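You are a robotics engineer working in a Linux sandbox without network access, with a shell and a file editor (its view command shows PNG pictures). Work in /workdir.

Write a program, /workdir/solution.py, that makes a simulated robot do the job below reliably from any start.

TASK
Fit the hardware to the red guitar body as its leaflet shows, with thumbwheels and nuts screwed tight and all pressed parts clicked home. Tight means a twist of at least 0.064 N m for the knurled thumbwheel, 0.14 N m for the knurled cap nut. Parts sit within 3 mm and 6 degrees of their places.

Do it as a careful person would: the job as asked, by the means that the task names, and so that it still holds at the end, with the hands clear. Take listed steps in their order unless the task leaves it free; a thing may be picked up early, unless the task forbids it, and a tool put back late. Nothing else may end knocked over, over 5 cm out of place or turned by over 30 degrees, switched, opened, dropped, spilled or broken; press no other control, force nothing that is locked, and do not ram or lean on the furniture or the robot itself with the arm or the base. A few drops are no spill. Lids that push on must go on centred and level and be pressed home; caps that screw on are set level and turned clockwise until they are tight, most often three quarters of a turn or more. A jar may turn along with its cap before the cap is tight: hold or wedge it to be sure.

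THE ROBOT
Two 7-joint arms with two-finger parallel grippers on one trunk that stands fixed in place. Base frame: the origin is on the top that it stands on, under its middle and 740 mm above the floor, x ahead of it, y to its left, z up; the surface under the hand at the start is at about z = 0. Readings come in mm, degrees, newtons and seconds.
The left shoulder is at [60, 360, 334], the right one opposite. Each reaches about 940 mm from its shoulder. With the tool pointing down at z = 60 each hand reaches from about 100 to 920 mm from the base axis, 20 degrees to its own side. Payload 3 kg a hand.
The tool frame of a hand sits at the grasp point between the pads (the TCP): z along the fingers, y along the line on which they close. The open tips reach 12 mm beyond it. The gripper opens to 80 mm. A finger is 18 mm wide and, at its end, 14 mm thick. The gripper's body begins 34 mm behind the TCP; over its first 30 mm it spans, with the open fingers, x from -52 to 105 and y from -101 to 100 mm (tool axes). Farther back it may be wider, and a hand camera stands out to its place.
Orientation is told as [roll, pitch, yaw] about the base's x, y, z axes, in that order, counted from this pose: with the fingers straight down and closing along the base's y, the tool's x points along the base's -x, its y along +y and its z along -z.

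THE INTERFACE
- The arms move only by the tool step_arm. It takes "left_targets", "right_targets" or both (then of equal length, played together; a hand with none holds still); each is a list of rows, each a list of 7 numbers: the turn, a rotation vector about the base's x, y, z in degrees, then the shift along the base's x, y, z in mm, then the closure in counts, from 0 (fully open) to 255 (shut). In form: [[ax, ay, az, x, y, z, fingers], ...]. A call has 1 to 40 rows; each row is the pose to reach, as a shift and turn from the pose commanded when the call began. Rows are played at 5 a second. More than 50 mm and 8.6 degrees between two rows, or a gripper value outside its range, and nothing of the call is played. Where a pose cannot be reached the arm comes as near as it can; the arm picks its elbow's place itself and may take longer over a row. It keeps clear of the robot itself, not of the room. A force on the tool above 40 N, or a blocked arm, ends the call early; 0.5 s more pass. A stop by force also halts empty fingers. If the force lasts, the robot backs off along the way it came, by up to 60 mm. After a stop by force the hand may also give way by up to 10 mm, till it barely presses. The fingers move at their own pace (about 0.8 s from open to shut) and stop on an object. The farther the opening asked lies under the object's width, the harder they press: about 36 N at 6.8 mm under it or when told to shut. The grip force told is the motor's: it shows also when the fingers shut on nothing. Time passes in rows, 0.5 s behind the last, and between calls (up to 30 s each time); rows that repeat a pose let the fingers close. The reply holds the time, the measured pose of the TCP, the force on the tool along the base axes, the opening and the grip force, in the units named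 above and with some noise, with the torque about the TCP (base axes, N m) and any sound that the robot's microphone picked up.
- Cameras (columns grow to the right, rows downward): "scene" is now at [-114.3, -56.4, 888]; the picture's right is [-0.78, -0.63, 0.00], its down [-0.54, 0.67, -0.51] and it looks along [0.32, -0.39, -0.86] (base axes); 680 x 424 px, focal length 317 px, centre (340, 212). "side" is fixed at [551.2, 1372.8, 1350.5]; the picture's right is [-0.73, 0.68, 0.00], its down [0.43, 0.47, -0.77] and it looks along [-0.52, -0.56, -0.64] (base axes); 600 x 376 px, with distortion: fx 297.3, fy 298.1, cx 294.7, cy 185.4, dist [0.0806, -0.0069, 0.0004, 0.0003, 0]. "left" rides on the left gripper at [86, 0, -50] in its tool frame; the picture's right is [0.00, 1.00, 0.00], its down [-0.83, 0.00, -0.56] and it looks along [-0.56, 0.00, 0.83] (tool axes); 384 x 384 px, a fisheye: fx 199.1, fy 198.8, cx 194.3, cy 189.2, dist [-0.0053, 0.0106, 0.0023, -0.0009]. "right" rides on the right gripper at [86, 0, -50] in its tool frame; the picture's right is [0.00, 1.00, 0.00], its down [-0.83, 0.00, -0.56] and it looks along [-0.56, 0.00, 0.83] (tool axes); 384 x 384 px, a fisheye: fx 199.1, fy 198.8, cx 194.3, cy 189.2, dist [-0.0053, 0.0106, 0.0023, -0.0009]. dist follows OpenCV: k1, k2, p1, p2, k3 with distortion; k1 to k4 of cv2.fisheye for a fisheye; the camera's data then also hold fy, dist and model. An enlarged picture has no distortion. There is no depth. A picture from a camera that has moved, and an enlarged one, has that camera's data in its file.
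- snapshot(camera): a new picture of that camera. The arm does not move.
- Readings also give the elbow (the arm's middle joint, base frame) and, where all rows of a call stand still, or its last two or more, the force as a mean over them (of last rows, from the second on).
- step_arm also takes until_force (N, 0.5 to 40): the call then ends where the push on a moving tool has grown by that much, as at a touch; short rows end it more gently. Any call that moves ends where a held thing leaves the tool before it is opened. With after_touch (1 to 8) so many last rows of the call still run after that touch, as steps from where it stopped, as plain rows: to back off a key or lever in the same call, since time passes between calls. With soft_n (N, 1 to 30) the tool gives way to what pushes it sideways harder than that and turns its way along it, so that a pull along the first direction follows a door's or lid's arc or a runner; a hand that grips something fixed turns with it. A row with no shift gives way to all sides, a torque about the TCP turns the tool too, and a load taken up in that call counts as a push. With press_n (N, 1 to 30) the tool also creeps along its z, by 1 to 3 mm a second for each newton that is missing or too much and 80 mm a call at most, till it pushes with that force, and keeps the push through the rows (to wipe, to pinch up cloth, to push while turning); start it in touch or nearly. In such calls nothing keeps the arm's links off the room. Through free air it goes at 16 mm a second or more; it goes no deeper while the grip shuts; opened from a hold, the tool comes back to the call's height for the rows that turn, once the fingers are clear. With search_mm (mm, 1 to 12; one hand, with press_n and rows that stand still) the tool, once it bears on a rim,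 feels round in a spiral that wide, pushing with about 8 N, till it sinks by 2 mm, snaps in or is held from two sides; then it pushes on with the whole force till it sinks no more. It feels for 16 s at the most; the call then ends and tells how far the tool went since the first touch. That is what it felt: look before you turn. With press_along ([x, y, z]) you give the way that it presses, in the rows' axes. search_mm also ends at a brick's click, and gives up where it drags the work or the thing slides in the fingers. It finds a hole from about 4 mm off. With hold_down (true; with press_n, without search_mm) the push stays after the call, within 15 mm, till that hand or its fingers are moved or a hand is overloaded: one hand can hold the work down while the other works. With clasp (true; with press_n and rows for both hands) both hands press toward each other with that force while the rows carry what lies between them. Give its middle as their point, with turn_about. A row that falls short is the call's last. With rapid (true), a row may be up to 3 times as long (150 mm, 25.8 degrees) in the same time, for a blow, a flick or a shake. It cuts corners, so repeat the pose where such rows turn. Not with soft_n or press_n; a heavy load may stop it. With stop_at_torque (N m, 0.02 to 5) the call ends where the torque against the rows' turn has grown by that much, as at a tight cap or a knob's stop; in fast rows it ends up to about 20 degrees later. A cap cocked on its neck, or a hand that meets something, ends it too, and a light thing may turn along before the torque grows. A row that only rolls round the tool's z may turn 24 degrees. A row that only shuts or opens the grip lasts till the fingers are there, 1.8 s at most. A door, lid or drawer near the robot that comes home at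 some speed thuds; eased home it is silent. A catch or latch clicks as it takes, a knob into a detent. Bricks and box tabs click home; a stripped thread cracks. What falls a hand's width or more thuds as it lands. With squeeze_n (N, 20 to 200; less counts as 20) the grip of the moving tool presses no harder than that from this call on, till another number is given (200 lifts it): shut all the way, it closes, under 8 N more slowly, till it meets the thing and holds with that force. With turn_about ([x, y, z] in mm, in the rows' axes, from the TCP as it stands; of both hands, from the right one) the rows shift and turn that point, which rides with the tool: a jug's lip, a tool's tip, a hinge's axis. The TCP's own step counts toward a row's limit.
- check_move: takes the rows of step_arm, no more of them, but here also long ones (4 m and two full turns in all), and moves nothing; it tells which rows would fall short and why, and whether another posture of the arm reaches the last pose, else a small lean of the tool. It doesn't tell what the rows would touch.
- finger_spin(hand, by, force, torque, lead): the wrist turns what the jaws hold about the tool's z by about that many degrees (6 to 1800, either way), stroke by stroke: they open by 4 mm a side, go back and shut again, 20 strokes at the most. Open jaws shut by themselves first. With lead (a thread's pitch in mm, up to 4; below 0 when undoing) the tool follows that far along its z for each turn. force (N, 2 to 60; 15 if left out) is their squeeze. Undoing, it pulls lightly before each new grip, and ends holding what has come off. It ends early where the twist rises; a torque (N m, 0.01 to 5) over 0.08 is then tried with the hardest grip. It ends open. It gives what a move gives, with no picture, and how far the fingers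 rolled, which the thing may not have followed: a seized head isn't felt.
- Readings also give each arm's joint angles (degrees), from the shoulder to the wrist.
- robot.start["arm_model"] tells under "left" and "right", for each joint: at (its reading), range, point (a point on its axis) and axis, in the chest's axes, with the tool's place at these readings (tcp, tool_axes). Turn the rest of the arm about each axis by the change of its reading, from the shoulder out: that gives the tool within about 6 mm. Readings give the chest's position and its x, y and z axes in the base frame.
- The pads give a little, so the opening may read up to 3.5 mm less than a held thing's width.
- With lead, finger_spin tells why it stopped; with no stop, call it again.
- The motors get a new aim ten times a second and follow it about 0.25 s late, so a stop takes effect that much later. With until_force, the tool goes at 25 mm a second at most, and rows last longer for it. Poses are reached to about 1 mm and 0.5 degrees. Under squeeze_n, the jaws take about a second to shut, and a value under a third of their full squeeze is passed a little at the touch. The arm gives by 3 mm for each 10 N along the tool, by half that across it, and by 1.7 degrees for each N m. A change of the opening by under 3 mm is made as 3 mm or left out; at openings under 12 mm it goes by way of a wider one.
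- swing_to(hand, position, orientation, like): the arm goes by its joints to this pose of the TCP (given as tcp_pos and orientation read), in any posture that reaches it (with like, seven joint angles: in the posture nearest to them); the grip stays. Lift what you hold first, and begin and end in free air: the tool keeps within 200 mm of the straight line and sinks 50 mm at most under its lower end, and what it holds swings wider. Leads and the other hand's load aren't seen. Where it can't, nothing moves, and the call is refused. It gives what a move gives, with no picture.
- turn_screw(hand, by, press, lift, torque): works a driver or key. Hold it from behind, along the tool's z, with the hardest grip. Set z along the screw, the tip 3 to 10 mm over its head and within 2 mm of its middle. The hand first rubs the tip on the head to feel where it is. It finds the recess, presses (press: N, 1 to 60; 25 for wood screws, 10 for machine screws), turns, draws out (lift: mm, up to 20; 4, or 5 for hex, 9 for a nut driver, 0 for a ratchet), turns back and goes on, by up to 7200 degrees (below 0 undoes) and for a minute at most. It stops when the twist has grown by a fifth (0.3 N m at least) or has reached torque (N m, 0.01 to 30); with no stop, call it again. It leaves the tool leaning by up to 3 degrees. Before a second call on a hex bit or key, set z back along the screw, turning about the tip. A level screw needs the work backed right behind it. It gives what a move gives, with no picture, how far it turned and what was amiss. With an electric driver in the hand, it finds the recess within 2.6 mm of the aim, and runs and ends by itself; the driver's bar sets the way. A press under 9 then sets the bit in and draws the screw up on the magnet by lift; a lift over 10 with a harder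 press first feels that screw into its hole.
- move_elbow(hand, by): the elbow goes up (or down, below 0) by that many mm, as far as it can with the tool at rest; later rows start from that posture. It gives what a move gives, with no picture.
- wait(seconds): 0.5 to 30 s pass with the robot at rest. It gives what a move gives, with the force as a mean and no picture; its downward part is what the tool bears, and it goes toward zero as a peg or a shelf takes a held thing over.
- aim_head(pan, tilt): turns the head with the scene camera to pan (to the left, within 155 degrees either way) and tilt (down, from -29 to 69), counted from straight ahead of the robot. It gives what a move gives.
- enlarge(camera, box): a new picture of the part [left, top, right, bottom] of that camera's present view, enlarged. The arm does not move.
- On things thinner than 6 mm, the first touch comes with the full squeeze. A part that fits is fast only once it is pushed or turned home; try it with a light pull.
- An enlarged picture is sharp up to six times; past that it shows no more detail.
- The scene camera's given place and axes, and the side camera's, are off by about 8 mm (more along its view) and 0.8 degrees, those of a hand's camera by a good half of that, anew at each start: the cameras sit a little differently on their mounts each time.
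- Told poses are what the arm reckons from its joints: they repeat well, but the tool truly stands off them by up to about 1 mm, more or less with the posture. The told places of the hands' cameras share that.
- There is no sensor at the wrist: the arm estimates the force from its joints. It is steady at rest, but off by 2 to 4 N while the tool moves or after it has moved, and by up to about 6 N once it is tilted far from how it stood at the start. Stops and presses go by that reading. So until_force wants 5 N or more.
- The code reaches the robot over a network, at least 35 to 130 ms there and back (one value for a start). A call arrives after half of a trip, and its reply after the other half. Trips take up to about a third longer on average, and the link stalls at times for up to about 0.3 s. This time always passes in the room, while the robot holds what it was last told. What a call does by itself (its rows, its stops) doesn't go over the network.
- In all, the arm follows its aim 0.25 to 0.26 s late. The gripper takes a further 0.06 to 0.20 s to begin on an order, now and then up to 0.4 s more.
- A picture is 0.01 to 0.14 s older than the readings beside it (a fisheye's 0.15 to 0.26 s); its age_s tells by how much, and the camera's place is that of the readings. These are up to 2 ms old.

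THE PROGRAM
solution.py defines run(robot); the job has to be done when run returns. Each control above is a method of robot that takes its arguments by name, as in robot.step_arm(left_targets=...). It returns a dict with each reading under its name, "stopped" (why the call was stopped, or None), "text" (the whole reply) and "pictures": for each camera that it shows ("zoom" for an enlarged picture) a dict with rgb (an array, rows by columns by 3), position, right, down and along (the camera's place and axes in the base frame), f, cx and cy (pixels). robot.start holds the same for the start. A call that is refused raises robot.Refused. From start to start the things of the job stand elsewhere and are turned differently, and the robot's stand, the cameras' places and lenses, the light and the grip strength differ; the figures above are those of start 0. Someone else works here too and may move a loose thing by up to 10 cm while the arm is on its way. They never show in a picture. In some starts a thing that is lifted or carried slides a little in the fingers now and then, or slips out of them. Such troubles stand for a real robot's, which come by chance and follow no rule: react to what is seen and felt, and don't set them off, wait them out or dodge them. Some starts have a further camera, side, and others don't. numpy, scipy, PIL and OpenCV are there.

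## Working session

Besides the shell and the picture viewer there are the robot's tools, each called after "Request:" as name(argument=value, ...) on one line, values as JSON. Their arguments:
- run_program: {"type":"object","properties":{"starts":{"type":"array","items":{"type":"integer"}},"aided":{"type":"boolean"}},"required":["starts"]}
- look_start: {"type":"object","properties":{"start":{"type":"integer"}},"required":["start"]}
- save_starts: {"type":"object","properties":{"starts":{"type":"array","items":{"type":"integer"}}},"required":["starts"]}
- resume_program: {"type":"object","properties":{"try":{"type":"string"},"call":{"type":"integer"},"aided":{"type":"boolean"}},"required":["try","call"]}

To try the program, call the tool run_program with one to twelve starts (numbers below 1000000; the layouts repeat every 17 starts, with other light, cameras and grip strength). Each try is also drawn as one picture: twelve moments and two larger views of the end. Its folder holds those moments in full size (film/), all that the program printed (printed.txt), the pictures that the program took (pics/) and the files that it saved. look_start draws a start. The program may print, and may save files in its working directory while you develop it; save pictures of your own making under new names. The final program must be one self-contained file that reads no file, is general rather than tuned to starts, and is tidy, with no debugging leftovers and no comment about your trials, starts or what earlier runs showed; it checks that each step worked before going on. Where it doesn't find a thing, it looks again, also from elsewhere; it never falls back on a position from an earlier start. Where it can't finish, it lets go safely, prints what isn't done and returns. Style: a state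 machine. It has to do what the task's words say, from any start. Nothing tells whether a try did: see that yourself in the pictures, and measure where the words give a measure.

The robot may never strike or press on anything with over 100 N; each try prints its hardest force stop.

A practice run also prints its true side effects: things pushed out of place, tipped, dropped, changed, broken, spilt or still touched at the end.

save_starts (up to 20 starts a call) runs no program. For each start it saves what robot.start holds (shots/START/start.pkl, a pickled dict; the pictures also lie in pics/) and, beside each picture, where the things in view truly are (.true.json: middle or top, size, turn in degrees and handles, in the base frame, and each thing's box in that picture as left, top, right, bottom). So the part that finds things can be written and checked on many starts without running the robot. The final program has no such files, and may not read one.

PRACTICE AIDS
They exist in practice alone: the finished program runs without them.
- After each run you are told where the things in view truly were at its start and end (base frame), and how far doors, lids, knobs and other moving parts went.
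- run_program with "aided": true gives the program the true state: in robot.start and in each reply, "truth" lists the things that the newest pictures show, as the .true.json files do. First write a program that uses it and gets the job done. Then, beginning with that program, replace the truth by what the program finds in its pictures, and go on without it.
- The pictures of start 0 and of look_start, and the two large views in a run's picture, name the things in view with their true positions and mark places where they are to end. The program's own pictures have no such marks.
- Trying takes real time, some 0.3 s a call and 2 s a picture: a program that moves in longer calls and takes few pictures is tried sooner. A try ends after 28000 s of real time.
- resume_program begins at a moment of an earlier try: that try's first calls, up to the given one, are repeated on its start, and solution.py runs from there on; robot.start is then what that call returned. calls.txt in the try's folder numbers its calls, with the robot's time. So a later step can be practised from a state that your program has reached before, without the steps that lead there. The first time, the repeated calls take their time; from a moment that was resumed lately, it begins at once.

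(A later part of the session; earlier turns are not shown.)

```bash
cd /workdir && cat src/30_room.py src/40_view.py src/45_search.py
```

```text
# ---------------------------------------------------------------------------------- the room

class Room:
    """The workstation round the guitar: its walls, its two leaflets and all that lies on the bench."""

    BENCH_EDGE = -55
    WALL_AHEAD, WALL_RIGHT = 366, -454                     # in the guitar's frame
    LEAFLETS = ((165, -189, 233, 55, 345), (79, 499, 1050, 0, 320))   # front, from y, to y, foot, top

    def __init__(self):
        self.guitar = None
        self.parts = []
        self.clutter = []
        self.arm_feet = []

    def distance(self, points):
        """Distance from the walls, the leaflets on their stands and the robot's camera mast."""
        d = np.hypot(points[..., 0] + 15, points[..., 1]) - 65
        if self.guitar is None:
            return d
        x, y, z = np.moveaxis(carry(inverse(self.guitar), points) + (0, 0, GUITAR_TOP), -1, 0)
        d = np.minimum(d, np.minimum(self.WALL_AHEAD - x, y - self.WALL_RIGHT))
        for front, first, last, foot, top in self.LEAFLETS:
            before, beside = (front - x) * 0.866 + (z - foot) * 0.5, np.maximum(first - y, y - last)
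            sheet = np.maximum(np.maximum(before, np.maximum(foot - z, z - top)), beside + np.clip(-before - 12, 0, 60))
            d = np.minimum(d, np.minimum(sheet, np.maximum(np.maximum(front - x, beside - 9), z - foot - 3)))
        return d

    def is_free(self, grid, floor, foot_radius=75):
        """Which cells of a plan lie where a part can stand at that height: on the guitar's top, or off it."""
        outline = carry(self.guitar, at_height(GUITAR_OUTLINE, 0))[:, 1::-1] - grid[0, 0, 1::-1]
        cell = grid[1, 0, 0] - grid[0, 0, 0]
        guitar = cv2.fillPoly(np.zeros(grid.shape[:2], np.uint8), [np.round(outline / cell).astype(np.int32)], 1)
        free = (guitar == (floor >= GUITAR_TOP)) & (self.distance(grid) > 0) & (grid[..., 0] > self.BENCH_EDGE)
        for x, y in self.arm_feet:
            free &= np.hypot(grid[..., 0] - x, grid[..., 1] - y) > foot_radius
        for peg in GUITAR_FIXTURES.blocks[-4:]:
            free &= peg.distance(carry(inverse(self.guitar), grid)) > 3
        return free

    def solids(self, without=None):
        """The corner points of every known solid on the bench."""
        yield carry(self.guitar, at_height(GUITAR_OUTLINE, 0))
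        yield from self.clutter
        for shape, T in [(GUITAR_FIXTURES, self.guitar)] + [(p.kind.shape, p.pose) for p in self.parts if p is not without]:
            for block, rim, _ in shape.outlines[:len(shape.blocks)]:
                yield carry(T, at_height(rim, block.top))


class Relief:
    """The heights round a place on the bench, and how far a hand keeps from them."""

    SIZE = 560

    def __init__(self, room, centre, without=None, cell=0.5):
        self.room, self.cell, self.corner = room, cell, centre[:2] - self.SIZE * cell / 2
        heights = np.zeros((self.SIZE, self.SIZE), np.float32)
        for solid in sorted(room.solids(without), key=lambda solid: solid[:, 2].max()):
            cv2.fillPoly(heights, [np.round((solid[:, 1::-1] - self.corner[::-1]) / self.cell).astype(np.int32)],
                         np.ceil(2 * solid[:, 2].max() - 0.1) / 2)
        self.levels = []
        for level in np.unique(heights[heights > 0]):
            solid = (heights >= level).astype(np.uint8)
            outside, inside = (cv2.distanceTransform(mask, cv2.DIST_L2, 5) for mask in (1 - solid, solid))
            self.levels.append((level, ((outside - inside) * self.cell).ravel()))

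    def distance(self, points, floor=True):
        """Room to the side; room above counts threefold, since heights are known better."""
        cells = np.clip(np.round((points[..., :2] - self.corner) / self.cell).astype(int), 0, self.SIZE - 1)
        cells = cells[..., 0] * self.SIZE + cells[..., 1]
        d = np.minimum(self.room.distance(points), 8 * points[..., 2] - 3 if floor else np.inf)
        for x, y in self.room.arm_feet:
            d = np.minimum(d, np.hypot(points[..., 0] - x, points[..., 1] - y) - np.clip(90 - points[..., 2] / 5, 62, 78))
        for level, sideways in self.levels:
            d = np.minimum(d, np.maximum(sideways[cells], 3 * (points[..., 2] - level)))
        return d

    def clearance(self, tools, gap):
        """How far a hand with this opening keeps from everything, for each of a stack of tool poses."""
        boxes = hand_boxes(gap)
        skin = np.vstack([box_skin(low, high, 5) for low, high in boxes[-6:]]
                         + [box_skin(np.maximum(low, (-200, -200, high[2] - 25)), high, 13) for low, high in boxes[:-6]]
                         + [at_height(disc(0, 0, 110, 0).outline(15)[0], z) for z in (-110, -160, -210)])
        return np.concatenate([self.distance(carry(tools[k:k + 200], skin)).min(1) for k in range(0, len(tools), 200)])


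# ---------------------------------------------------------------------------------- seeing

CAMERA = np.array([[0, -0.8269, -0.5623, 86.2], [1, 0, 0, 0], [0, -0.5623, 0.8269, -50.85], [0, 0, 0, 1]])


class View:
    """An undistorted picture of a hand camera. `error` holds that camera's mounting error and tilt."""

    def __init__(self, picture, error, gap):
        self.rgb, self.f = picture["rgb"], picture["f"]
        self.centre = np.array([picture["cx"], picture["cy"]])
        self.told = np.eye(4)
        self.told[:3] = np.transpose([picture[key] for key in ("right", "down", "along", "position")])
        self.told[:3, :3] = Rotation.from_matrix(self.told[:3, :3]).as_matrix()
        self.correct(error)
        self.open = np.ones(self.rgb.shape[:2], np.uint8)
        for low, high in hand_boxes(gap)[np.r_[:2, -6:0]]:
            skin = carry(self.tool, box_skin(low - 0.7, high + 0.7, 30))
            ahead = skin[(skin - self.eye) @ self.camera[:3, 2] > 5]
            cv2.fillConvexPoly(self.open, cv2.convexHull(np.round(self.project(ahead)).astype(np.int32)), 0)
        self.open[:3] = self.open[-3:] = self.open[:, :3] = self.open[:, -3:] = 0

    def correct(self, error):
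        level = self.told.copy()
        level[:3, :3] = twist((0, 0, 0, *error[6:]))[:3, :3] @ level[:3, :3]
        self.camera, self.tool = level @ twist(error[:6]), level @ inverse(CAMERA)
        self.eye = self.camera[:3, 3]

    def project(self, points):
        local = (points - self.eye) @ self.camera[:3, :3]
        return self.f * local[..., :2] / np.maximum(local[..., 2:], 1e-3) + self.centre

    def shows(self, points):
        """Whether points lie in the picture, and not behind the camera's own hand."""
        return self.sample(self.open, points)[..., 0] > 0

    def cover(self, outline):
        """Takes what lies behind an outline out of the picture."""
        cv2.fillPoly(self.open, [np.round(self.project(outline).clip(-1e4, 1e4)).astype(np.int32)], 0)

    def scale(self, point):
        """Pixels for each mm at a point."""
        return self.f / np.linalg.norm(point - self.eye)

    @cached_property
    def tones(self):
        """The picture on a scale on which equal contrasts are equal steps, in light and in shadow."""
        return cv2.GaussianBlur(np.log(self.rgb.astype(np.float32) + 12), (0, 0), 1.0)

    @cached_property
    def grain(self):
        return edge_field(self.tones, 2.5)

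    @cached_property
    def tints(self):
        """The picture's colours as they differ from those of the green mat near by."""
        tints = self.tones @ np.float32([[1 / 3, 1, 0], [1 / 3, -1, 1], [1 / 3, 0, -1]])
        mat = np.float32((tints[..., 1:2] < -0.025) & (tints[..., 2:] > 0.05)) * self.open[..., None]
        small = cv2.resize(np.dstack([tints * mat, mat]), None, fx=0.125, fy=0.125, interpolation=cv2.INTER_AREA)
        near = cv2.GaussianBlur(small, (0, 0), 3 * self.f / self.eye[2]) + 0.01 * small.mean((0, 1)) + 1e-9
        return tints - cv2.resize(near[..., :3] / near[..., 3:], self.open.shape[::-1])

    def slide(self, point, z):
        """Moves a point along its line of sight to the height z."""
        return self.eye + (point - self.eye) * (z - self.eye[2]) / (point[2] - self.eye[2])

    def sample(self, image, points):
        return pick(image, self.project(points))

    def find_edges(self, image, points, tangents, reach, rising=False):
        """Searches across model edges for the image's edges: their pixels, normals and strengths."""
        pixels = self.project(points)
        along = unit(self.project(points + 0.1 * tangents) - pixels)
        across = np.c_[-along[:, 1], along[:, 0]]
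        reach = max(2.5, reach * self.scale(points.mean(0)))
        steps = np.arange(-np.ceil(reach) - 1, np.ceil(reach) + 1.1, 0.5)
        lines = pixels[:, None] + steps[:, None] * across[:, None]
        profile = sum(pick(image, lines + side * along[:, None]) for side in (-1.5, 0, 1.5)) / 3
        slope, steps = profile[:, 4:] - profile[:, :-4], steps[2:-2]
        slope = slope[..., 0] if rising else np.linalg.norm(slope, axis=2)
        peaks = (slope[:, 1:-1] >= slope[:, :-2]) & (slope[:, 1:-1] > slope[:, 2:])
        best = 1 + np.argmax(peaks * slope[:, 1:-1] * np.exp(-0.5 * (steps[1:-1] / reach) ** 2), 1)
        before, peak, after = (slope[np.arange(len(best)), best + k] for k in (-1, 0, 1))
        shift = steps[best] + np.clip(0.25 * (before - after) / np.minimum(before - 2 * peak + after, -1e-6), -0.5, 0.5)
        return pixels + shift[:, None] * across, across, peak * peaks.any(1) * self.shows(points)


def pick(image, pixels):
    """The image's values at these pixels, with the channels last."""
    grid = np.clip(pixels, -10, 5000).astype(np.float32).reshape(len(pixels), -1, 2)
    values = cv2.remap(image, grid[..., 0], grid[..., 1], cv2.INTER_LINEAR, borderMode=cv2.BORDER_REPLICATE)
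    return values.reshape(*pixels.shape[:-1], -1)


def edge_field(tones, blur):
    """Two channels that hold each edge's direction as a doubled angle, with a length of about 1 on a clear edge."""
    gx, gy = (cv2.Sobel(tones, cv2.CV_32F, *order, scale=1 / 8) for order in ((1, 0), (0, 1)))
    xx, yy, xy = dot(gx, gx), dot(gy, gy), dot(gx, gy)
    energy = 0.5 * (xx + yy) + cv2.GaussianBlur(xx + yy, (0, 0), blur) * 0.7 + 0.0004
    return np.dstack([xx - yy, 2 * xy]) / energy[..., None]


def ground_grid(centre, half, cell, z):
    """A rectangle of level points round a centre; rows run along x, columns along y."""
    axes = [middle + np.arange(-reach, reach + cell / 2, cell) for middle, reach in zip(centre, np.broadcast_to(half, 2))]
    return np.stack(np.meshgrid(*axes, [z], indexing="ij"), -1)[:, :, 0]


def redness(rgb):
    """A channel in which the lacquer stands out, whatever white glare lies on it."""
    return cv2.GaussianBlur(rgb.astype(np.float32) @ np.float32([1, -2, 1]), (0, 0), 1.0)


def spot_guitar(view):
    """The guitar's rough pose from its red top with the cavities in it, or None."""
    grid = ground_grid(view.slide(view.eye + view.camera[:3, 2], GUITAR_TOP), 520, 2, GUITAR_TOP)
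    red = view.sample(redness(view.rgb) / (view.rgb.mean(2, dtype=np.float32) + 10), grid)[..., 0]
    red = (np.clip(red * 4, -1, 1) * view.shows(grid)).astype(np.float32)
    patch = ground_grid((0, 0), 240, 2, 0)
    best, found = 0.55, None
    for yaw in range(-20, 21, 2):
        body = np.zeros(patch.shape[:2], np.uint8)
        corners = carry(pose(yaw=yaw), at_height(GUITAR_OUTLINE, 0))[:, 1::-1]
        cv2.fillPoly(body, [np.round(corners / 2 + 120).astype(np.int32)], 1)
        local = carry(pose(yaw=-yaw), patch)
        top = body * np.all([cavity.distance(local) > 0 for cavity in GUITAR_CAVITIES], 0)
        template = ((2.0 * top - 1) * cv2.dilate(body, np.ones((15, 15)))).astype(np.float32)
        match = cv2.filter2D(red, -1, template, borderType=cv2.BORDER_CONSTANT) / np.abs(template).sum()
        if match.max() > best:
            best, found = match.max(), pose(*grid[np.unravel_index(match.argmax(), match.shape)], yaw=yaw)
    return found


def fit_guitar(views, cavities, guitar, error, guitar_known=False):
    """Fits a camera's error, and the guitar's pose unless it is known, to the rims of the cavities."""
    points, normals = (np.vstack(part) for part in zip(*(cavity.outline(3) for cavity in cavities)))
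    points, tangents = at_height(points, 0), at_height(normals[:, ::-1] * (-1, 1), 0)
    images = [redness(view.rgb) for view in views]
    spread = np.r_[[8] * 3, [1] * 3, 0.05, 0.05, 0.01, [0.01 if guitar_known else 100] * 3]

    def placed(values):
        for view in views:
            view.correct(values[:9])
        return guitar @ pose(*values[9:11], yaw=values[11])

    def misses(values):
        rim = carry(placed(values), points)
        return np.concatenate([dot(view.project(rim) - pixels, across)[strength > 6]
                               for view, (pixels, across, strength) in zip(views, seen)] + [values / spread])

    values = np.r_[error, 0, 0, 0]
    for reach in (10, 8, 5, 3, 1.5, 0.8, 0.8):
        T = placed(values)
        seen = [view.find_edges(image, carry(T, points), tangents @ T[:3, :3].T, reach, rising=True)
                for view, image in zip(views, images)]
        result = least_squares(misses, values, loss="cauchy", f_scale=max(0.5, reach / 2))
        values = result.x
    shown = sum(view.shows(carry(T, points)).sum() for view in views)
    return placed(values), values[:9], (np.abs(result.fun[:-12]) < 1).sum() / max(shown, 100)


def edge_match(view, poses, points, tangents):
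    """How well a picture's edges follow a shape's edges, for each of a stack of poses."""
    placed = carry(poses, points)
    pixels = view.project(placed)
    along = unit(view.project(carry(poses, points + 0.1 * tangents)) - pixels)
    doubled = np.stack([along[..., 1] ** 2 - along[..., 0] ** 2, -2 * along[..., 0] * along[..., 1]], -1)
    shown = pick(view.open, pixels)[..., 0]
    return (dot(pick(view.grain, pixels), doubled) * shown).sum(1) / np.maximum(shown.sum(1), 0.3 * len(points))


def offsets(**ranges):
    """A stack of small poses: a grid over the named coordinates."""
    return np.array([pose(**dict(zip(ranges, values))) for values in itertools.product(*ranges.values())])


def best_pose(views, shape, poses):
    """Of a stack of poses, the one that suits the pictures best."""
    middle = inverse(poses[len(poses) // 2])
    return poses[np.argmax(sum(edge_match(view, poses, *shape.edges(carry(middle, view.eye))) for view in views))]


def fit_shape(views, shape, start, frame, spread, reaches=(1.2, 0.7, 0.4)):
    """Refines a shape's pose on the pictures' edges. `spread` is the expected shift and turn in the axes of `frame`."""
    spread, values = np.maximum(spread, 1e-3), np.zeros(6)

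    def placed(values):
        return frame @ twist(values) @ inverse(frame) @ start

    def misses(values):
        T = placed(values)
        return np.concatenate([dot(view.project(carry(T, points)) - pixels, across) / view.scale(T[:3, 3]) * weight
                               for view, points, pixels, across, weight in seen] + [0.5 * values / spread])

    for reach in reaches:
        T, seen = placed(values), []
        for view in views:
            points, tangents = shape.edges(carry(inverse(T), view.eye))
            pixels, across, strength = view.find_edges(view.tones, carry(T, points), tangents @ T[:3, :3].T, reach)
            seen.append((view, points, pixels, across, np.sqrt(np.clip(strength / 0.25 - 0.15, 0, 1))))
        values = least_squares(misses, values, loss="cauchy", f_scale=reach / 2, x_scale=spread, max_nfev=12).x
    return placed(values)


def agreement(view, shape, T):
    return edge_match(view, T[None], *shape.edges(carry(inverse(T), view.eye)))[0]


# ---------------------------------------------------------------------------------- finding parts

def colour_miss(tints, colour):
    """How far tints are from a colour; 1 is as far as the light usually takes it. Glare bleaches gold."""
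    miss = np.linalg.norm((tints - np.float32(colour)) / np.float32((0.45, 0.1, 0.15)), axis=-1)
    return np.minimum(miss, 1.2 + 0.4 * colour_miss(tints, GLARE)) if colour is GOLD else miss


def draw_plan(views, grid):
    """The bench from above, in two channels of edges and three of tints. Steep views count most."""
    total, cell = np.zeros((*grid.shape[:2], 6), np.float32), grid[1, 0, 0] - grid[0, 0, 0]
    for view in views:
        cells = 8 * np.argwhere(view.shows(grid[::8, ::8]))
        if len(cells):
            window = tuple(slice(max(low - 8, 0), high + 9) for low, high in zip(cells.min(0), cells.max(0)))
            pixels, blur = view.project(grid[window]), max(0.1, 0.5 * cell * view.f / view.eye[2] - 0.6)
            share = pick(cv2.erode(view.open, np.ones((3, 3))), pixels) * unit(view.eye - grid[window])[..., 2:] ** 8
            edges = edge_field(pick(cv2.GaussianBlur(view.tones, (0, 0), blur), pixels), 1.5)
            total[window] += share * np.dstack([edges, pick(view.tints, pixels), np.ones_like(share)])
    return total[..., :5] / (total[..., 5:] + 0.01)


@cache
def stencils(kind, cell):
    """For each turn of a part, the directions of its main edges and the places of its colour in a plan."""
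    points, tangents = kind.shape.edges(np.array([0, 0, 1e4]))
    level = np.abs(points[:, 2] - kind.body.top - 1.5) < 3
    half, made = int(kind.radius * 1.2 / cell) + 3, []
    for yaw in np.arange(0, kind.symmetry or 1, 70 * cell / kind.radius):
        edge, inner = (np.round(carry(pose(yaw=yaw), spots) / cell).astype(int) + half
                       for spots in (points[level], kind.probes))
        x, y, _ = carry(pose(yaw=yaw), tangents[level]).T
        stencil = np.zeros((2 * half + 1, 2 * half + 1, 3), np.float32)
        np.add.at(stencil[..., :2], (edge[:, 0], edge[:, 1]), np.c_[x * x - y * y, -2 * x * y] / len(x))
        np.add.at(stencil[..., 2], (inner[:, 0], inner[:, 1]), 0.5 / len(inner))
        made.append((yaw, stencil))
    return made


def likely_poses(kind, cell, grid, plan, free, count):
    """The poses, seen from above, at which a plan suits a part best."""
    layers = np.dstack([plan[..., :2], np.exp(-colour_miss(plan[..., 2:], kind.colour) ** 2 / 4)])
    layers = cv2.copyMakeBorder(layers, *[len(stencils(kind, cell)[0][1]) // 2] * 4, cv2.BORDER_CONSTANT)
    best, yaws = np.zeros(free.shape, np.float32), np.zeros(free.shape)
    for yaw, stencil in stencils(kind, cell):
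        match = cv2.matchTemplate(layers, stencil, cv2.TM_CCORR) * free
        yaws[match > best], best = yaw, np.maximum(match, best)
    peaks = np.argwhere((best > 0.25) & (best == cv2.dilate(best, np.ones((9, 9)))))
    peaks = sorted(map(tuple, peaks), key=lambda peak: -best[peak])[:count]
    return [pose(*grid[peak][:2], yaw=yaws[peak]) for peak in peaks]


def colour_penalty(views, kind, T):
    """What a part's score loses if it has the wrong colour in every view."""
    misses = []
    for view in views:
        spots = carry(T, kind.probes[~kind.shape.hides(kind.probes, carry(inverse(T), view.eye))])
        if len(spots) > 4 and view.shows(spots).sum() > 4:
            misses.append(colour_miss(np.median(view.sample(view.tints, spots)[view.shows(spots)], 0), kind.colour))
    return 0.2 * max(0, min(misses, default=9) - 0.9) ** 2


def examine(views, kind, T):
    """Refines a part's pose on the views that show it best, and scores it."""
    worth = [view.shows(carry(T, kind.probes)).mean() * unit(view.eye - T[:3, 3])[2] for view in views]
    views = [views[k] for k in np.argsort(worth)[:-4:-1] if worth[k] > 0.35]
    if colour_penalty(views, kind, T) > 1.5:
        return Part(kind, T)
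    steps = np.arange(-3, 3.1)
    T = best_pose(views, kind.shape, T @ offsets(x=steps, y=steps, yaw=steps[::2] * 30 / kind.radius if kind.symmetry else [0]))
    T = fit_shape(views, kind.shape, T, T, (1.5, 1.5, 0.5, 0, 0, 2 * bool(kind.symmetry)), (1.5, 1.5))
    edges = np.sort([agreement(view, kind.shape, T) for view in views])[-2:].mean()
    return Part(kind, T, edges - colour_penalty(views, kind, T))


def find_parts(views, room, centre, half, wanted, floors=None):
    """Sightings in a rectangle of the bench, the surest first; `wanted` tells how many of each kind there may be."""
    plans, found = {}, []
    for kind, count in wanted.items():
        for floor in floors or [kind.rest]:
            cell = 1.5 if not kind.symmetry else 2 if kind.body.width < 20 else 3
            z = 4 * round((floor + kind.body.top + 1) / 4)
            if (cell, z) not in plans:
                grid = ground_grid(centre, half, cell, z)
                plans[cell, z] = grid, draw_plan(views, grid), room.is_free(grid, floor)
            found += [examine(views, kind, raised(T, floor))
                      for T in likely_poses(kind, cell, *plans[cell, z], 2 * count + 2)]
    return sorted(found, key=lambda part: -part.score)


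def overlap(a, b):
    """Whether two sightings claim the same spot."""
    def inside(a, b):
        return (b.kind.body.distance(carry(inverse(b.pose) @ a.pose, a.kind.probes)) < 0).mean()
    return max(inside(a, b), inside(b, a)) > 0.15


def sift(sightings, wanted):
    """The surest sightings that can all be true."""
    parts = []
    for part in sorted(sightings, key=lambda part: -part.score):
        if (part.score > 0.35 and sum(other.kind is part.kind for other in parts) < wanted[part.kind]
                and not any(overlap(part, other) for other in parts)):
            parts.append(part)
    return parts


def find_clutter(views, room, centre, half):
    """The outlines of what else stands on the bench. A stand is as high as the feet of the parts on it."""
    grid = ground_grid(centre, half, 1.5, 12)
    tints = cv2.GaussianBlur(draw_plan(views, grid)[..., 2:], (0, 0), 1.5)
    free = room.is_free(grid, 0, foot_radius=150) & (room.distance(grid + 60 * UP) > 45)
    for part in room.parts:
        if not part.kind.rest:
            free &= part.kind.body.distance(carry(inverse(part.pose), grid)) > 4
    free = cv2.erode(free.astype(np.uint8), np.ones((7, 7)))
    things = cv2.morphologyEx(free * ((tints[..., 1] > 0.14) | (tints[..., 2] < -0.2)), cv2.MORPH_OPEN, np.ones((13, 13)))
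    outlines = []
    for contour in cv2.findContours(things, cv2.RETR_EXTERNAL, cv2.CHAIN_APPROX_SIMPLE)[0]:
        outline = grid[contour[:, 0, 1], contour[:, 0, 0], :2]
        rests = [part.kind.rest for part in room.parts
                 if cv2.pointPolygonTest(np.float32(outline), tuple(part.pose[:2, 3]), False) > 0]
        outlines.append(at_height(outline, min(rests, default=30)))
    return outlines
```

```bash
cd /workdir && cat src/50_arm.py src/60_grasp.py
```

```text
# ---------------------------------------------------------------------------------- the arms

class Arm:
    """Plans and makes the moves of one arm, and takes the pictures of its camera."""

    TRAVEL_FLOOR = 88        # all that travels stays above the guitar and what is fitted to it
    JOINT_COST = np.array([1, 1, 1, 1, 0.7, 0.5, 0.25])

    def __init__(self, robot, side, room):
        self.robot, self.side, self.room = robot, side, room
        self.kinematics = Kinematics(robot.start, side)
        self.foot = self.kinematics.shoulder[:2, 3]
        room.arm_feet.append(self.foot)
        self.lens = robot.start["pictures"][side]
        self.reply = robot.start
        self.error = np.zeros(9)
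        self.calibrated = False
        self.other = None
        self.closure = 0
        self.settled = True
        self.snapped = False
        self.refused = []
        self.load = np.zeros((0, 3))
        self.skin = np.vstack([box_skin(low, high, 30) for low, high in hand_boxes(80)[1:8]])
        self.random = np.random.default_rng(0)

    def read(self, name):
        return self.reply[f"{self.side}_{name}"]

    @property
    def tool(self):
        roll, pitch, yaw = self.read("orientation")
        return pose(*self.read("tcp_pos"), yaw=yaw, pitch=pitch, roll=roll) @ FINGERS_DOWN

    @property
    def joints(self):
        return np.array(self.read("joint angles"), float)

    # -- planning

    def bulk(self):
        """Centres and radii of balls that cover the arm and its hand as they stand."""
        frames = self.kinematics.frames(self.joints)
        hand = carry(frames[0, -1], np.array([(0, -60, -60), (0, 60, -60), (60, 0, -55), (0, 0, -30)]))
        return np.r_[self.kinematics.balls(frames)[0], hand], np.r_[self.kinematics.BALLS[:, 4], [62] * 4]

    def clearance(self, q, travelling=True):
        """How far the arm keeps from the room, the other arm and itself, for each row of joint angles."""
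        frames = self.kinematics.frames(q)
        balls, link, radius = self.kinematics.balls(frames), *self.kinematics.BALLS[:, [0, 4]].T
        hand = carry(frames[:, -1], np.r_[self.skin, self.load])
        points = np.concatenate([balls[:, link > 1], hand], 1)
        radii = np.r_[radius[link > 1], np.zeros(hand.shape[1])]
        outer = np.r_[link[link > 1] > 5, np.ones(hand.shape[1], bool)]
        others, other_radii = self.other.bulk()
        links = radii > 0
        free = [(self.room.distance(points) - radii - np.where(outer, 3, 10) * links)[:, links | travelling].min(1),
                (points[..., 2] - radii - self.TRAVEL_FLOOR)[:, ~outer | travelling].min(1),
                ball_gap(points, radii, others[None], other_radii) - 25,
                ball_gap(points[:, outer], radii[outer], balls[:, link < 3], radius[link < 3]),
                ball_gap(balls[:, link == 5], radius[link == 5], balls[:, link < 3], radius[link < 3]) - 20]
        free += [np.linalg.norm((np.atleast_2d(q) - bad) * self.JOINT_COST, axis=1) - 8 for bad in self.refused]
        return np.min(free, 0)

    def plan(self, first, *onward):
        """The best posture at `first` from which the tool can go on through the other poses, and its cost."""
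        q = postures = self.kinematics.postures(first, 3)
        if not len(q):
            return None, np.inf
        free, slack = self.clearance(q), self.kinematics.room_to_limits(q)
        for T in onward:
            good = free > 3
            if not good.any():
                return None, np.inf
            postures, free, slack = postures[good], free[good], slack[good]
            q, reached = self.kinematics.follow(q[good], T)
            free = np.minimum(free, np.where(reached, self.clearance(q, travelling=False), -1))
            slack = np.minimum(slack, self.kinematics.room_to_limits(q))
        cost = (0.3 * np.linalg.norm((postures - self.joints) * self.JOINT_COST, axis=1)
                + 0.4 * np.abs(postures[:, [0, 2, 4]]).sum(1)
                + 8 * np.maximum(0, 12 - slack) + 2 * np.maximum(0, 30 - free))
        cost[(free <= 3) | (slack <= 2)] = np.inf
        return (postures[cost.argmin()], cost.min()) if np.isfinite(cost.min()) else (None, np.inf)

    def passable(self, a, b):
        """Whether the joints can go straight from a to b; ends that lie close to something may be left."""
        share = np.linspace(0, 1, 3 + int(np.abs((b - a) * self.JOINT_COST).max() / 2))[:, None]
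        free = self.clearance(a + share * (b - a))
        return (free >= np.minimum(8, min(free[0], free[-1]) - 1)).all()

    def route(self, goal):
        """Postures that lead to the goal: a tree is grown from each end until the two meet."""
        trees = [[[self.joints]], [[goal]]]
        low, high = self.kinematics.low + 6, self.kinematics.high - 6
        meeting = [trees[0][0], trees[1][0]]
        for attempt in range(4000):
            if meeting and self.passable(meeting[0][-1], meeting[1][-1]):
                return self.shorten(meeting[0] + meeting[1][::-1])
            share = self.random.random()
            aim = self.joints + share * (goal - self.joints) + self.random.normal(0, min(90, 12 + attempt / 3), 7)
            aim, meeting = np.clip(aim, low, high), None
            branch = self.nearest(trees[attempt % 2], aim)
            step = aim - branch[-1]
            new = branch[-1] + step * min(1, 45 / np.linalg.norm(step * self.JOINT_COST))
            if self.clearance(new)[0] > 8 and self.passable(branch[-1], new):
                trees[attempt % 2].append(branch + [new])
                meeting = [self.nearest(tree, new) for tree in trees]
        raise Setback(f"the {self.side} arm finds no way")

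    def nearest(self, tree, q):
        return tree[np.linalg.norm((np.array([branch[-1] for branch in tree]) - q) * self.JOINT_COST, axis=1).argmin()]

    def shorten(self, path):
        short = [path[0]]
        while len(path) > 1:
            far = next(k for k in range(len(path) - 1, 0, -1) if k == 1 or self.passable(path[0], path[k]))
            path = path[far:]
            short.append(path[0])
        return short

    # -- moving

    def call(self, name, **arguments):
        try:
            self.reply = getattr(self.robot, name)(**arguments)
        except self.robot.Refused as refusal:
            raise Setback(f"{name} was refused: {refusal}")
        self.settled = name == "wait"
        self.snapped |= "snap" in self.reply["text"].partition("heard")[2]
        return self.reply["stopped"]

    def settle(self):
        if not self.settled:
            self.call("wait", seconds=0.5)

    def swing(self, q):
        """One stage of a journey, in halves if need be; False if the robot will not take that posture."""
        T = self.kinematics.frames(q)[0, -1] @ FINGERS_DOWN
        angles = Rotation.from_matrix(T[:3, :3]).as_euler("xyz", degrees=True)
        try:
            stopped = self.call("swing_to", hand=self.side, position=T[:3, 3].tolist(), orientation=angles.tolist(),
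                                like=q.tolist())
        except Setback:
            if np.abs(q - self.joints).max() > 12:
                return self.swing((self.joints + q) / 2) and self.swing(q)
            self.refused.append(q)
            return False
        if stopped:
            raise Setback(f"the swing was stopped: {stopped}")
        return np.abs(self.joints - q).max() < 30

    def travel(self, goal):
        """Swings to a posture through free air, in stages short enough to stay on the checked path."""
        for _ in range(6):
            if self.clearance(goal)[0] < 0:
                break
            path, stages = self.route(goal), []
            for a, b in zip(path, path[1:]):
                stages += list(np.linspace(a, b, 2 + int(np.abs((b - a) * self.JOINT_COST).max() / 45))[1:])
            if all(self.swing(q) for q in stages):
                self.refused = []
                return self.settle()
        raise Setback(f"the {self.side} arm cannot swing there")

    def go(self, *choices):
        """Travels to the first of these tool poses that the arm can take; False if there is none."""
        for T in choices:
            posture, _ = self.plan(T)
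            if posture is not None:
                self.travel(posture)
                return True
        return False

    def rows(self, target, pace, start=None):
        start = self.tool if start is None else start
        step = np.r_[turn_between(start, target), target[:3, 3] - start[:3, 3]]
        count = int(np.ceil(max(np.linalg.norm(step[3:]) / pace, np.linalg.norm(step[:3]) / 7, 1)))
        return [[*(step * k / count).tolist(), self.closure] for k in range(1, count + 1)]

    def play(self, rows, **options):
        return self.call("step_arm", **{f"{self.side}_targets": rows}, **options)

    def move(self, target, pace=30, **options):
        """Moves the tool in a straight line at `pace` mm a row; returns why it stopped, if it did."""
        while True:
            rows = self.rows(target, pace)
            stopped = self.play(rows[:40], **options)
            if stopped or len(rows) <= 40:
                return stopped

    def glide(self, target, pace=30):
        """A straight move that has to get there untouched."""
        stopped = self.move(target, pace)
        if stopped or np.linalg.norm(self.tool[:3, 3] - target[:3, 3]) > 12:
            raise Setback(f"the move fell short: {stopped or 'out of reach'}")

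    def ease(self, target, pace=30, within=0.25):
        """Moves the tool to a pose and takes up what the motors fall short by."""
        for _ in range(4):
            self.settle()
            if (np.linalg.norm(self.tool[:3, 3] - target[:3, 3]) < 4 * within
                    and max(apart(self.tool, target), np.linalg.norm(turn_between(self.tool, target))) < within):
                break
            self.glide(target, pace)

    def rise(self, height):
        if self.tool[2, 3] < height:
            self.glide(raised(self.tool, height - self.tool[2, 3]))

    def press(self, force, rows=8, **options):
        return self.play([[0, 0, 0, 0, 0, 0, self.closure]] * rows, press_n=force, **options)

    def relax(self):
        """Takes back the push that is left after a touch or a press."""
        self.settle()
        if self.read("ft_force")[2] > 6:
            self.move(raised(self.tool, 0.3 * (self.read("ft_force")[2] - 2)), pace=3)

    def set_gap(self, gap):
        self.closure = int(np.clip(round(255 * (1 - gap / 80)), 0, 255))
        self.play([[0, 0, 0, 0, 0, 0, self.closure]])

    # -- looking

    def look(self, point, half):
        """A picture that reaches about `half` mm round a point."""
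        self.settle()
        local = carry(inverse(self.tool @ CAMERA @ twist(self.error[:6])), np.array(point, float))
        corners = (local[:2] + half * np.linalg.norm(local) / local[2] * np.array([(-1, -1), (-1, 1), (1, -1), (1, 1)]))
        off_axis = np.linalg.norm(corners, axis=1, keepdims=True)
        pixels = self.lens["f"] * unit(corners) * np.arctan2(off_axis, local[2]) + (self.lens["cx"], self.lens["cy"])
        size = self.lens["rgb"].shape[0]
        side = int(np.clip(np.ptp(pixels, axis=0).mean(), size / 6, size))
        left, top = np.clip(np.round(pixels.mean(0) - side / 2), 0, size - side).astype(int).tolist()
        reply = self.robot.enlarge(camera=self.side, box=[left, top, left + side, top + side])
        return View(reply["pictures"]["zoom"], self.error, self.read("finger_gap"))

    def in_sight(self, q, point):
        """Whether the camera sees a point past the room and both arms."""
        frames = self.kinematics.frames(q)
        eye = (frames[0, -1] @ CAMERA)[:3, 3]
        ray = (eye + np.linspace(0.1, 0.9, 17)[:, None] * (point - eye))[None]
        own = self.kinematics.BALLS[:, 0] < 5
        others, radii = self.other.bulk()
        return min(self.room.distance(ray).min() + 10, ball_gap(ray, np.zeros(17), others[None], radii)[0],
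                   ball_gap(ray, np.zeros(17), self.kinematics.balls(frames)[:, own], self.kinematics.BALLS[own, 4])[0]) > 0

    def face(self, point, distance, yaws=range(-135, 181, 45), slants=(0, 15, 30, 45)):
        """Takes the camera to where it looks down on a point, as steeply as it can; False if it cannot."""
        point, best, chosen = np.array(point, float), np.inf, None
        for slant in slants:
            for yaw, bearing in itertools.product(yaws, range(0, 360, 45) if slant else [0]):
                if 4 * slant >= best:
                    break
                ray = pose(yaw=bearing, pitch=slant)[:3, 2]
                aim = twist((0, 0, 0, *(slant * np.cross(UP, ray) / max(np.hypot(*ray[:2]), 1e-9))))
                camera = aim @ pose(yaw=yaw, pitch=24) @ FINGERS_DOWN @ CAMERA
                camera[:3, 3] = point + distance * ray
                q, cost = self.plan(camera @ inverse(CAMERA))
                cost += 4 * slant
                if cost < best and self.in_sight(q, point):
                    best, chosen = cost, q
        if chosen is not None:
            self.travel(chosen)
        return chosen is not None


def ball_gap(points, radii, centres, centre_radii):
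    """The least gap between two sets of balls, for each row."""
    square = dot(points, points)[:, :, None] + dot(centres, centres)[:, None] - 2 * points @ np.swapaxes(centres, 1, 2)
    return (np.sqrt(np.maximum(square, 0)) - radii[:, None] - centre_radii).min((1, 2))


# ---------------------------------------------------------------------------------- choosing grasps

HOVER = 140      # the height of the TCP at which journeys begin and end


@dataclass
class Grasp:
    """A way to take a part, or with `push` a way to nudge it: the tool's pose in the part's frame, and its opening.

    Only a `square` grasp serves to fit the part. The arm and its posture are filled in once it is chosen.
    """
    grip: Grip
    tool: np.ndarray
    gap: float
    cost: float
    square: bool = False
    push: np.ndarray = None
    arm: Arm = None
    posture: np.ndarray = None


def way_in(tool):
    """The poses from the end of a journey straight down to the tool's pose."""
    return [raised(tool, max(HOVER - tool[2, 3], 45)), raised(tool, 35), tool]


def crowding(clearance):
    return np.where(clearance > 0.5, 8, 60) * np.maximum(0, 6 - clearance) ** 2


def make_grasp(grip, turn, skew=0.0, pitch=0.0, shift=0.0, rise=0.0):
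    """The grasp at a grip, with the hand turned, skewed, pitched, shifted along its pads and raised."""
    tips = grip.tips + rise * grip.spare + 4 * np.cos(np.radians(pitch)) + 9 * abs(np.sin(np.radians(pitch)))
    tool = pose(grip.x, grip.y, tips, yaw=grip.yaw + turn + skew) @ pose(x=shift, pitch=pitch) @ pose(z=8) @ FINGERS_DOWN
    span = (grip.width + 18 * abs(np.sin(np.radians(skew)))) / np.cos(np.radians(skew))
    cost = 3 * abs(grip.x) + 0.15 * pitch ** 2 + 0.2 * skew ** 2 + 2 * shift ** 2 + 60 * rise ** 2
    return Grasp(grip, tool, np.clip(span + 7, 14, 80), cost, grip.fit and not (skew or pitch or shift or rise))


def make_nudge(part, bearing, length, face, skew, pitch, roll, rise):
    """A push with the shut fingertips, which meet the part with one of their four faces."""
    way = pose(yaw=bearing)[:3, 0]
    tool = pose(yaw=bearing + 90 * round(face) + skew, pitch=pitch, roll=roll) @ FINGERS_DOWN
    fingers = carry(tool, box_skin(np.array((-9, -14.5, -2)), np.array((9, 14.5, 12)), 30))
    rim = part.kind.shape.outlines[0][1]
    tool[:3, 3] = ((rim @ way[:2]).min() - (fingers @ way).max() - 3) * way + (1.5 + rise - fingers[:, 2].min()) * UP
    cost = 0.1 * (pitch ** 2 + roll ** 2) + 0.25 * skew ** 2 + 10 * rise + length
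    return Grasp(None, tool, 0, cost, push=(length + 3) * way)


def weigh(grasps, part, relief):
    """Adds to each grasp's cost for how narrowly the hand passes its surroundings; returns the clearances."""
    gaps, clearance = np.ceil([grasp.gap for grasp in grasps]), np.zeros(len(grasps))
    tools = part.pose @ np.array([grasp.tool for grasp in grasps])
    for gap in np.unique(gaps):
        clearance[gaps == gap] = relief.clearance(tools[gaps == gap], gap)
    for grasp, extra in zip(grasps, crowding(clearance) + blindness(tools, part, relief)):
        grasp.cost += extra
    return clearance


def blindness(tools, part, relief):
    """A cost for each tool pose from above which the camera cannot see the part."""
    top = carry(part.pose, part.kind.body.top * UP)
    rays = top + np.arange(10, 90, 8)[:, None] * unit((raised(tools, 40) @ CAMERA)[:, None, :3, 3] - top)
    return 70 * (relief.distance(rays).min(1) < 0)


def square_grasps(part, relief):
    """All grasps with the fingers straight down that have room."""
    turns = range(0, 360, 180 if part.kind.symmetry else 10)
    grasps = [make_grasp(grip, turn) for grip in part.kind.grips for turn in turns]
    return [grasp for grasp, clearance in zip(grasps, weigh(grasps, part, relief)) if clearance > 1]


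def breed(first, spread, make, rate, random):
    """Draws values about the first ones, then again and again about the best so far; returns what had room."""
    means, made, drawn, clearances = first, [], [], []
    for narrowing in (1, 0.3, 0.12, 0.05):
        values = means + narrowing * spread * random.normal(size=means.shape)
        batch = [make(*row) for row in values]
        clearances += list(rate(batch))
        made, drawn = made + batch, drawn + list(values)
        means = np.array([drawn[k] for k in np.argsort([grasp.cost for grasp in made])[:20]] * 15)
    return [grasp for grasp, clearance in zip(made, clearances) if clearance > 0.5]


def slanted_grasps(part, relief, random):
    """Grasps for a tight place."""
    kind = part.kind

    def make(index, turn, *rest):
        return make_grasp(kind.grips[int(index)], turn, *np.clip(rest, (-40, -45, -6, 0), (40, 45, 6, 1)))

    first = np.array([(k % len(kind.grips), 180 * random.integers(2), 0, 0, 0, 0.2) for k in range(900)])
    spread = np.array([0, 180 * (not kind.symmetry), 20 * (kind.radius > 2 * kind.grips[0].width), 20, 4, 0.5])
    return breed(first, spread, make, lambda batch: weigh(batch, part, relief), random)


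def nudges(part, relief, random):
    """Pushes along a free way that end where the part is easier to take."""
    rim, ways = at_height(part.kind.shape.outlines[0][1], 2), {}
    for bearing, length in itertools.product(range(0, 360, 15), (20, 40, 70)):
        steps = [part.pose @ pose(yaw=bearing) @ pose(x=x) @ pose(yaw=-bearing) for x in np.linspace(0, length, 9)]
        free = relief.distance(carry(np.array(steps), rim)).min(1)
        if free[1:].min() > min(free[0] - 0.5, 3):
            grasps = [make_grasp(grip, turn) for grip in part.kind.grips
                      for turn in range(0, 180, 180 if part.kind.symmetry else 20)]
            ways[bearing, length] = min(crowding(weigh(grasps, replace(part, pose=steps[-1]), relief).max() - 3), 400)

    def make(bearing, length, face, *rest):
        nudge = make_nudge(part, bearing, length, face, *np.clip(rest, (-25, -35, -25, 0), (25, 35, 25, lift)))
        nudge.cost += ways[bearing, length]
        return nudge

    def rate(batch):
        tools = [[part.pose @ pose(*share * nudge.push) @ nudge.tool for nudge in batch] for share in (0, 0.33, 0.67, 1)]
        clearance = np.min([relief.clearance(np.array(stage), 0) for stage in tools], 0)
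        for nudge, extra in zip(batch, crowding(clearance)):
            nudge.cost += extra
        return clearance

    lift = max(0, part.kind.shape.blocks[0].top - 6)
    first = np.array([(*way, random.integers(4), 0, 0, 0, 0) for way in ways for _ in range(900 // len(ways))])
    return breed(first, np.array([0, 0, 0, 15, 15, 12, 0.6 * lift]), make, rate, random) if ways else []


def cheapest(arm, options, tries=120):
    """Of (cost, tool pose, item) options, the one that the arm does best: its whole cost, posture and item."""
    best, tried = (np.inf, None, None), []
    for cost, tool, item in sorted(options, key=lambda option: option[0]):
        if cost + 40 > best[0] or len(tried) > tries:
            break
        if any(np.abs(tool - other)[:3, :3].max() < 0.15 and apart(tool, other) < 8 for other in tried):
            continue
        posture, effort = arm.plan(*way_in(tool))
        tried.append(tool)
        if cost + effort < best[0]:
            best = cost + effort, posture, item
    return best


def choose_grasp(arms, room, part, random, may_fit=True):
    """The best grasp for fitting the part; failing a good one, a grasp or a nudge that gets it to a better place."""
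    relief, best = Relief(room, part.pose[:3, 3], part), None
    square = square_grasps(part, relief)
    slanted, pushes = (cache(partial(draw, part, relief, random)) for draw in (slanted_grasps, nudges))
    choices = ((0, arms[0], lambda: [grasp for grasp in square if grasp.square and may_fit]), (250, arms[0], lambda: square),
               (250, arms[0], slanted), (400, arms[1], lambda: square + slanted()),
               (400, arms[0], pushes), (550, arms[1], pushes))
    for surcharge, arm, grasps in choices:
        if best and best.cost < surcharge + 100:
            break
        cost, posture, grasp = cheapest(arm, [(grasp.cost, part.pose @ grasp.tool, grasp) for grasp in grasps()])
        if grasp and (best is None or cost + surcharge < best.cost):
            best = replace(grasp, cost=cost + surcharge, arm=arm, posture=posture, square=not surcharge)
    return best


def choose_spot(arm, fitting_arm, room, part, held, gap):
    """A roomy place on the mat to set a part down: the posture above it and the part's pose there."""
    centre = carry(room.guitar, np.array([0.0, 60, -GUITAR_TOP]))
    relief, kind = Relief(room, centre, part, cell=2), part.kind
    spots = ground_grid(centre, (330, 420), 15, 1).reshape(-1, 3)
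    room_around = np.minimum(relief.distance(spots, floor=False), room.distance(spots + 150 * UP) - 40) - kind.radius
    reach = np.linalg.norm(spots[:, :2] - fitting_arm.foot, axis=1)
    costs = (3 * np.maximum(0, 75 - room_around) + np.maximum(0, np.abs(reach - 520) - 160)
             + 0.08 * np.linalg.norm(spots - part.pose[:3, 3], axis=1) + np.where(room_around > 12, 0, np.inf))
    options, taken = [], []
    for k in np.argsort(costs)[:400]:
        if np.isfinite(costs[k]) and len(taken) < 14 and all(np.linalg.norm(spots[k] - spot) > 55 for spot in taken):
            taken.append(spots[k])
            poses = pose(*spots[k, :2]) @ offsets(yaw=range(0, 360, 30))
            clearance = np.minimum(relief.clearance(poses @ inverse(held), gap),
                                   relief.clearance(poses @ make_grasp(kind.grips[0], 0).tool, gap))
            options += [(costs[k] + crowding(free - 4), T @ inverse(held), T) for T, free in zip(poses, clearance) if free > 1]
    return cheapest(arm, options)[1:]
```

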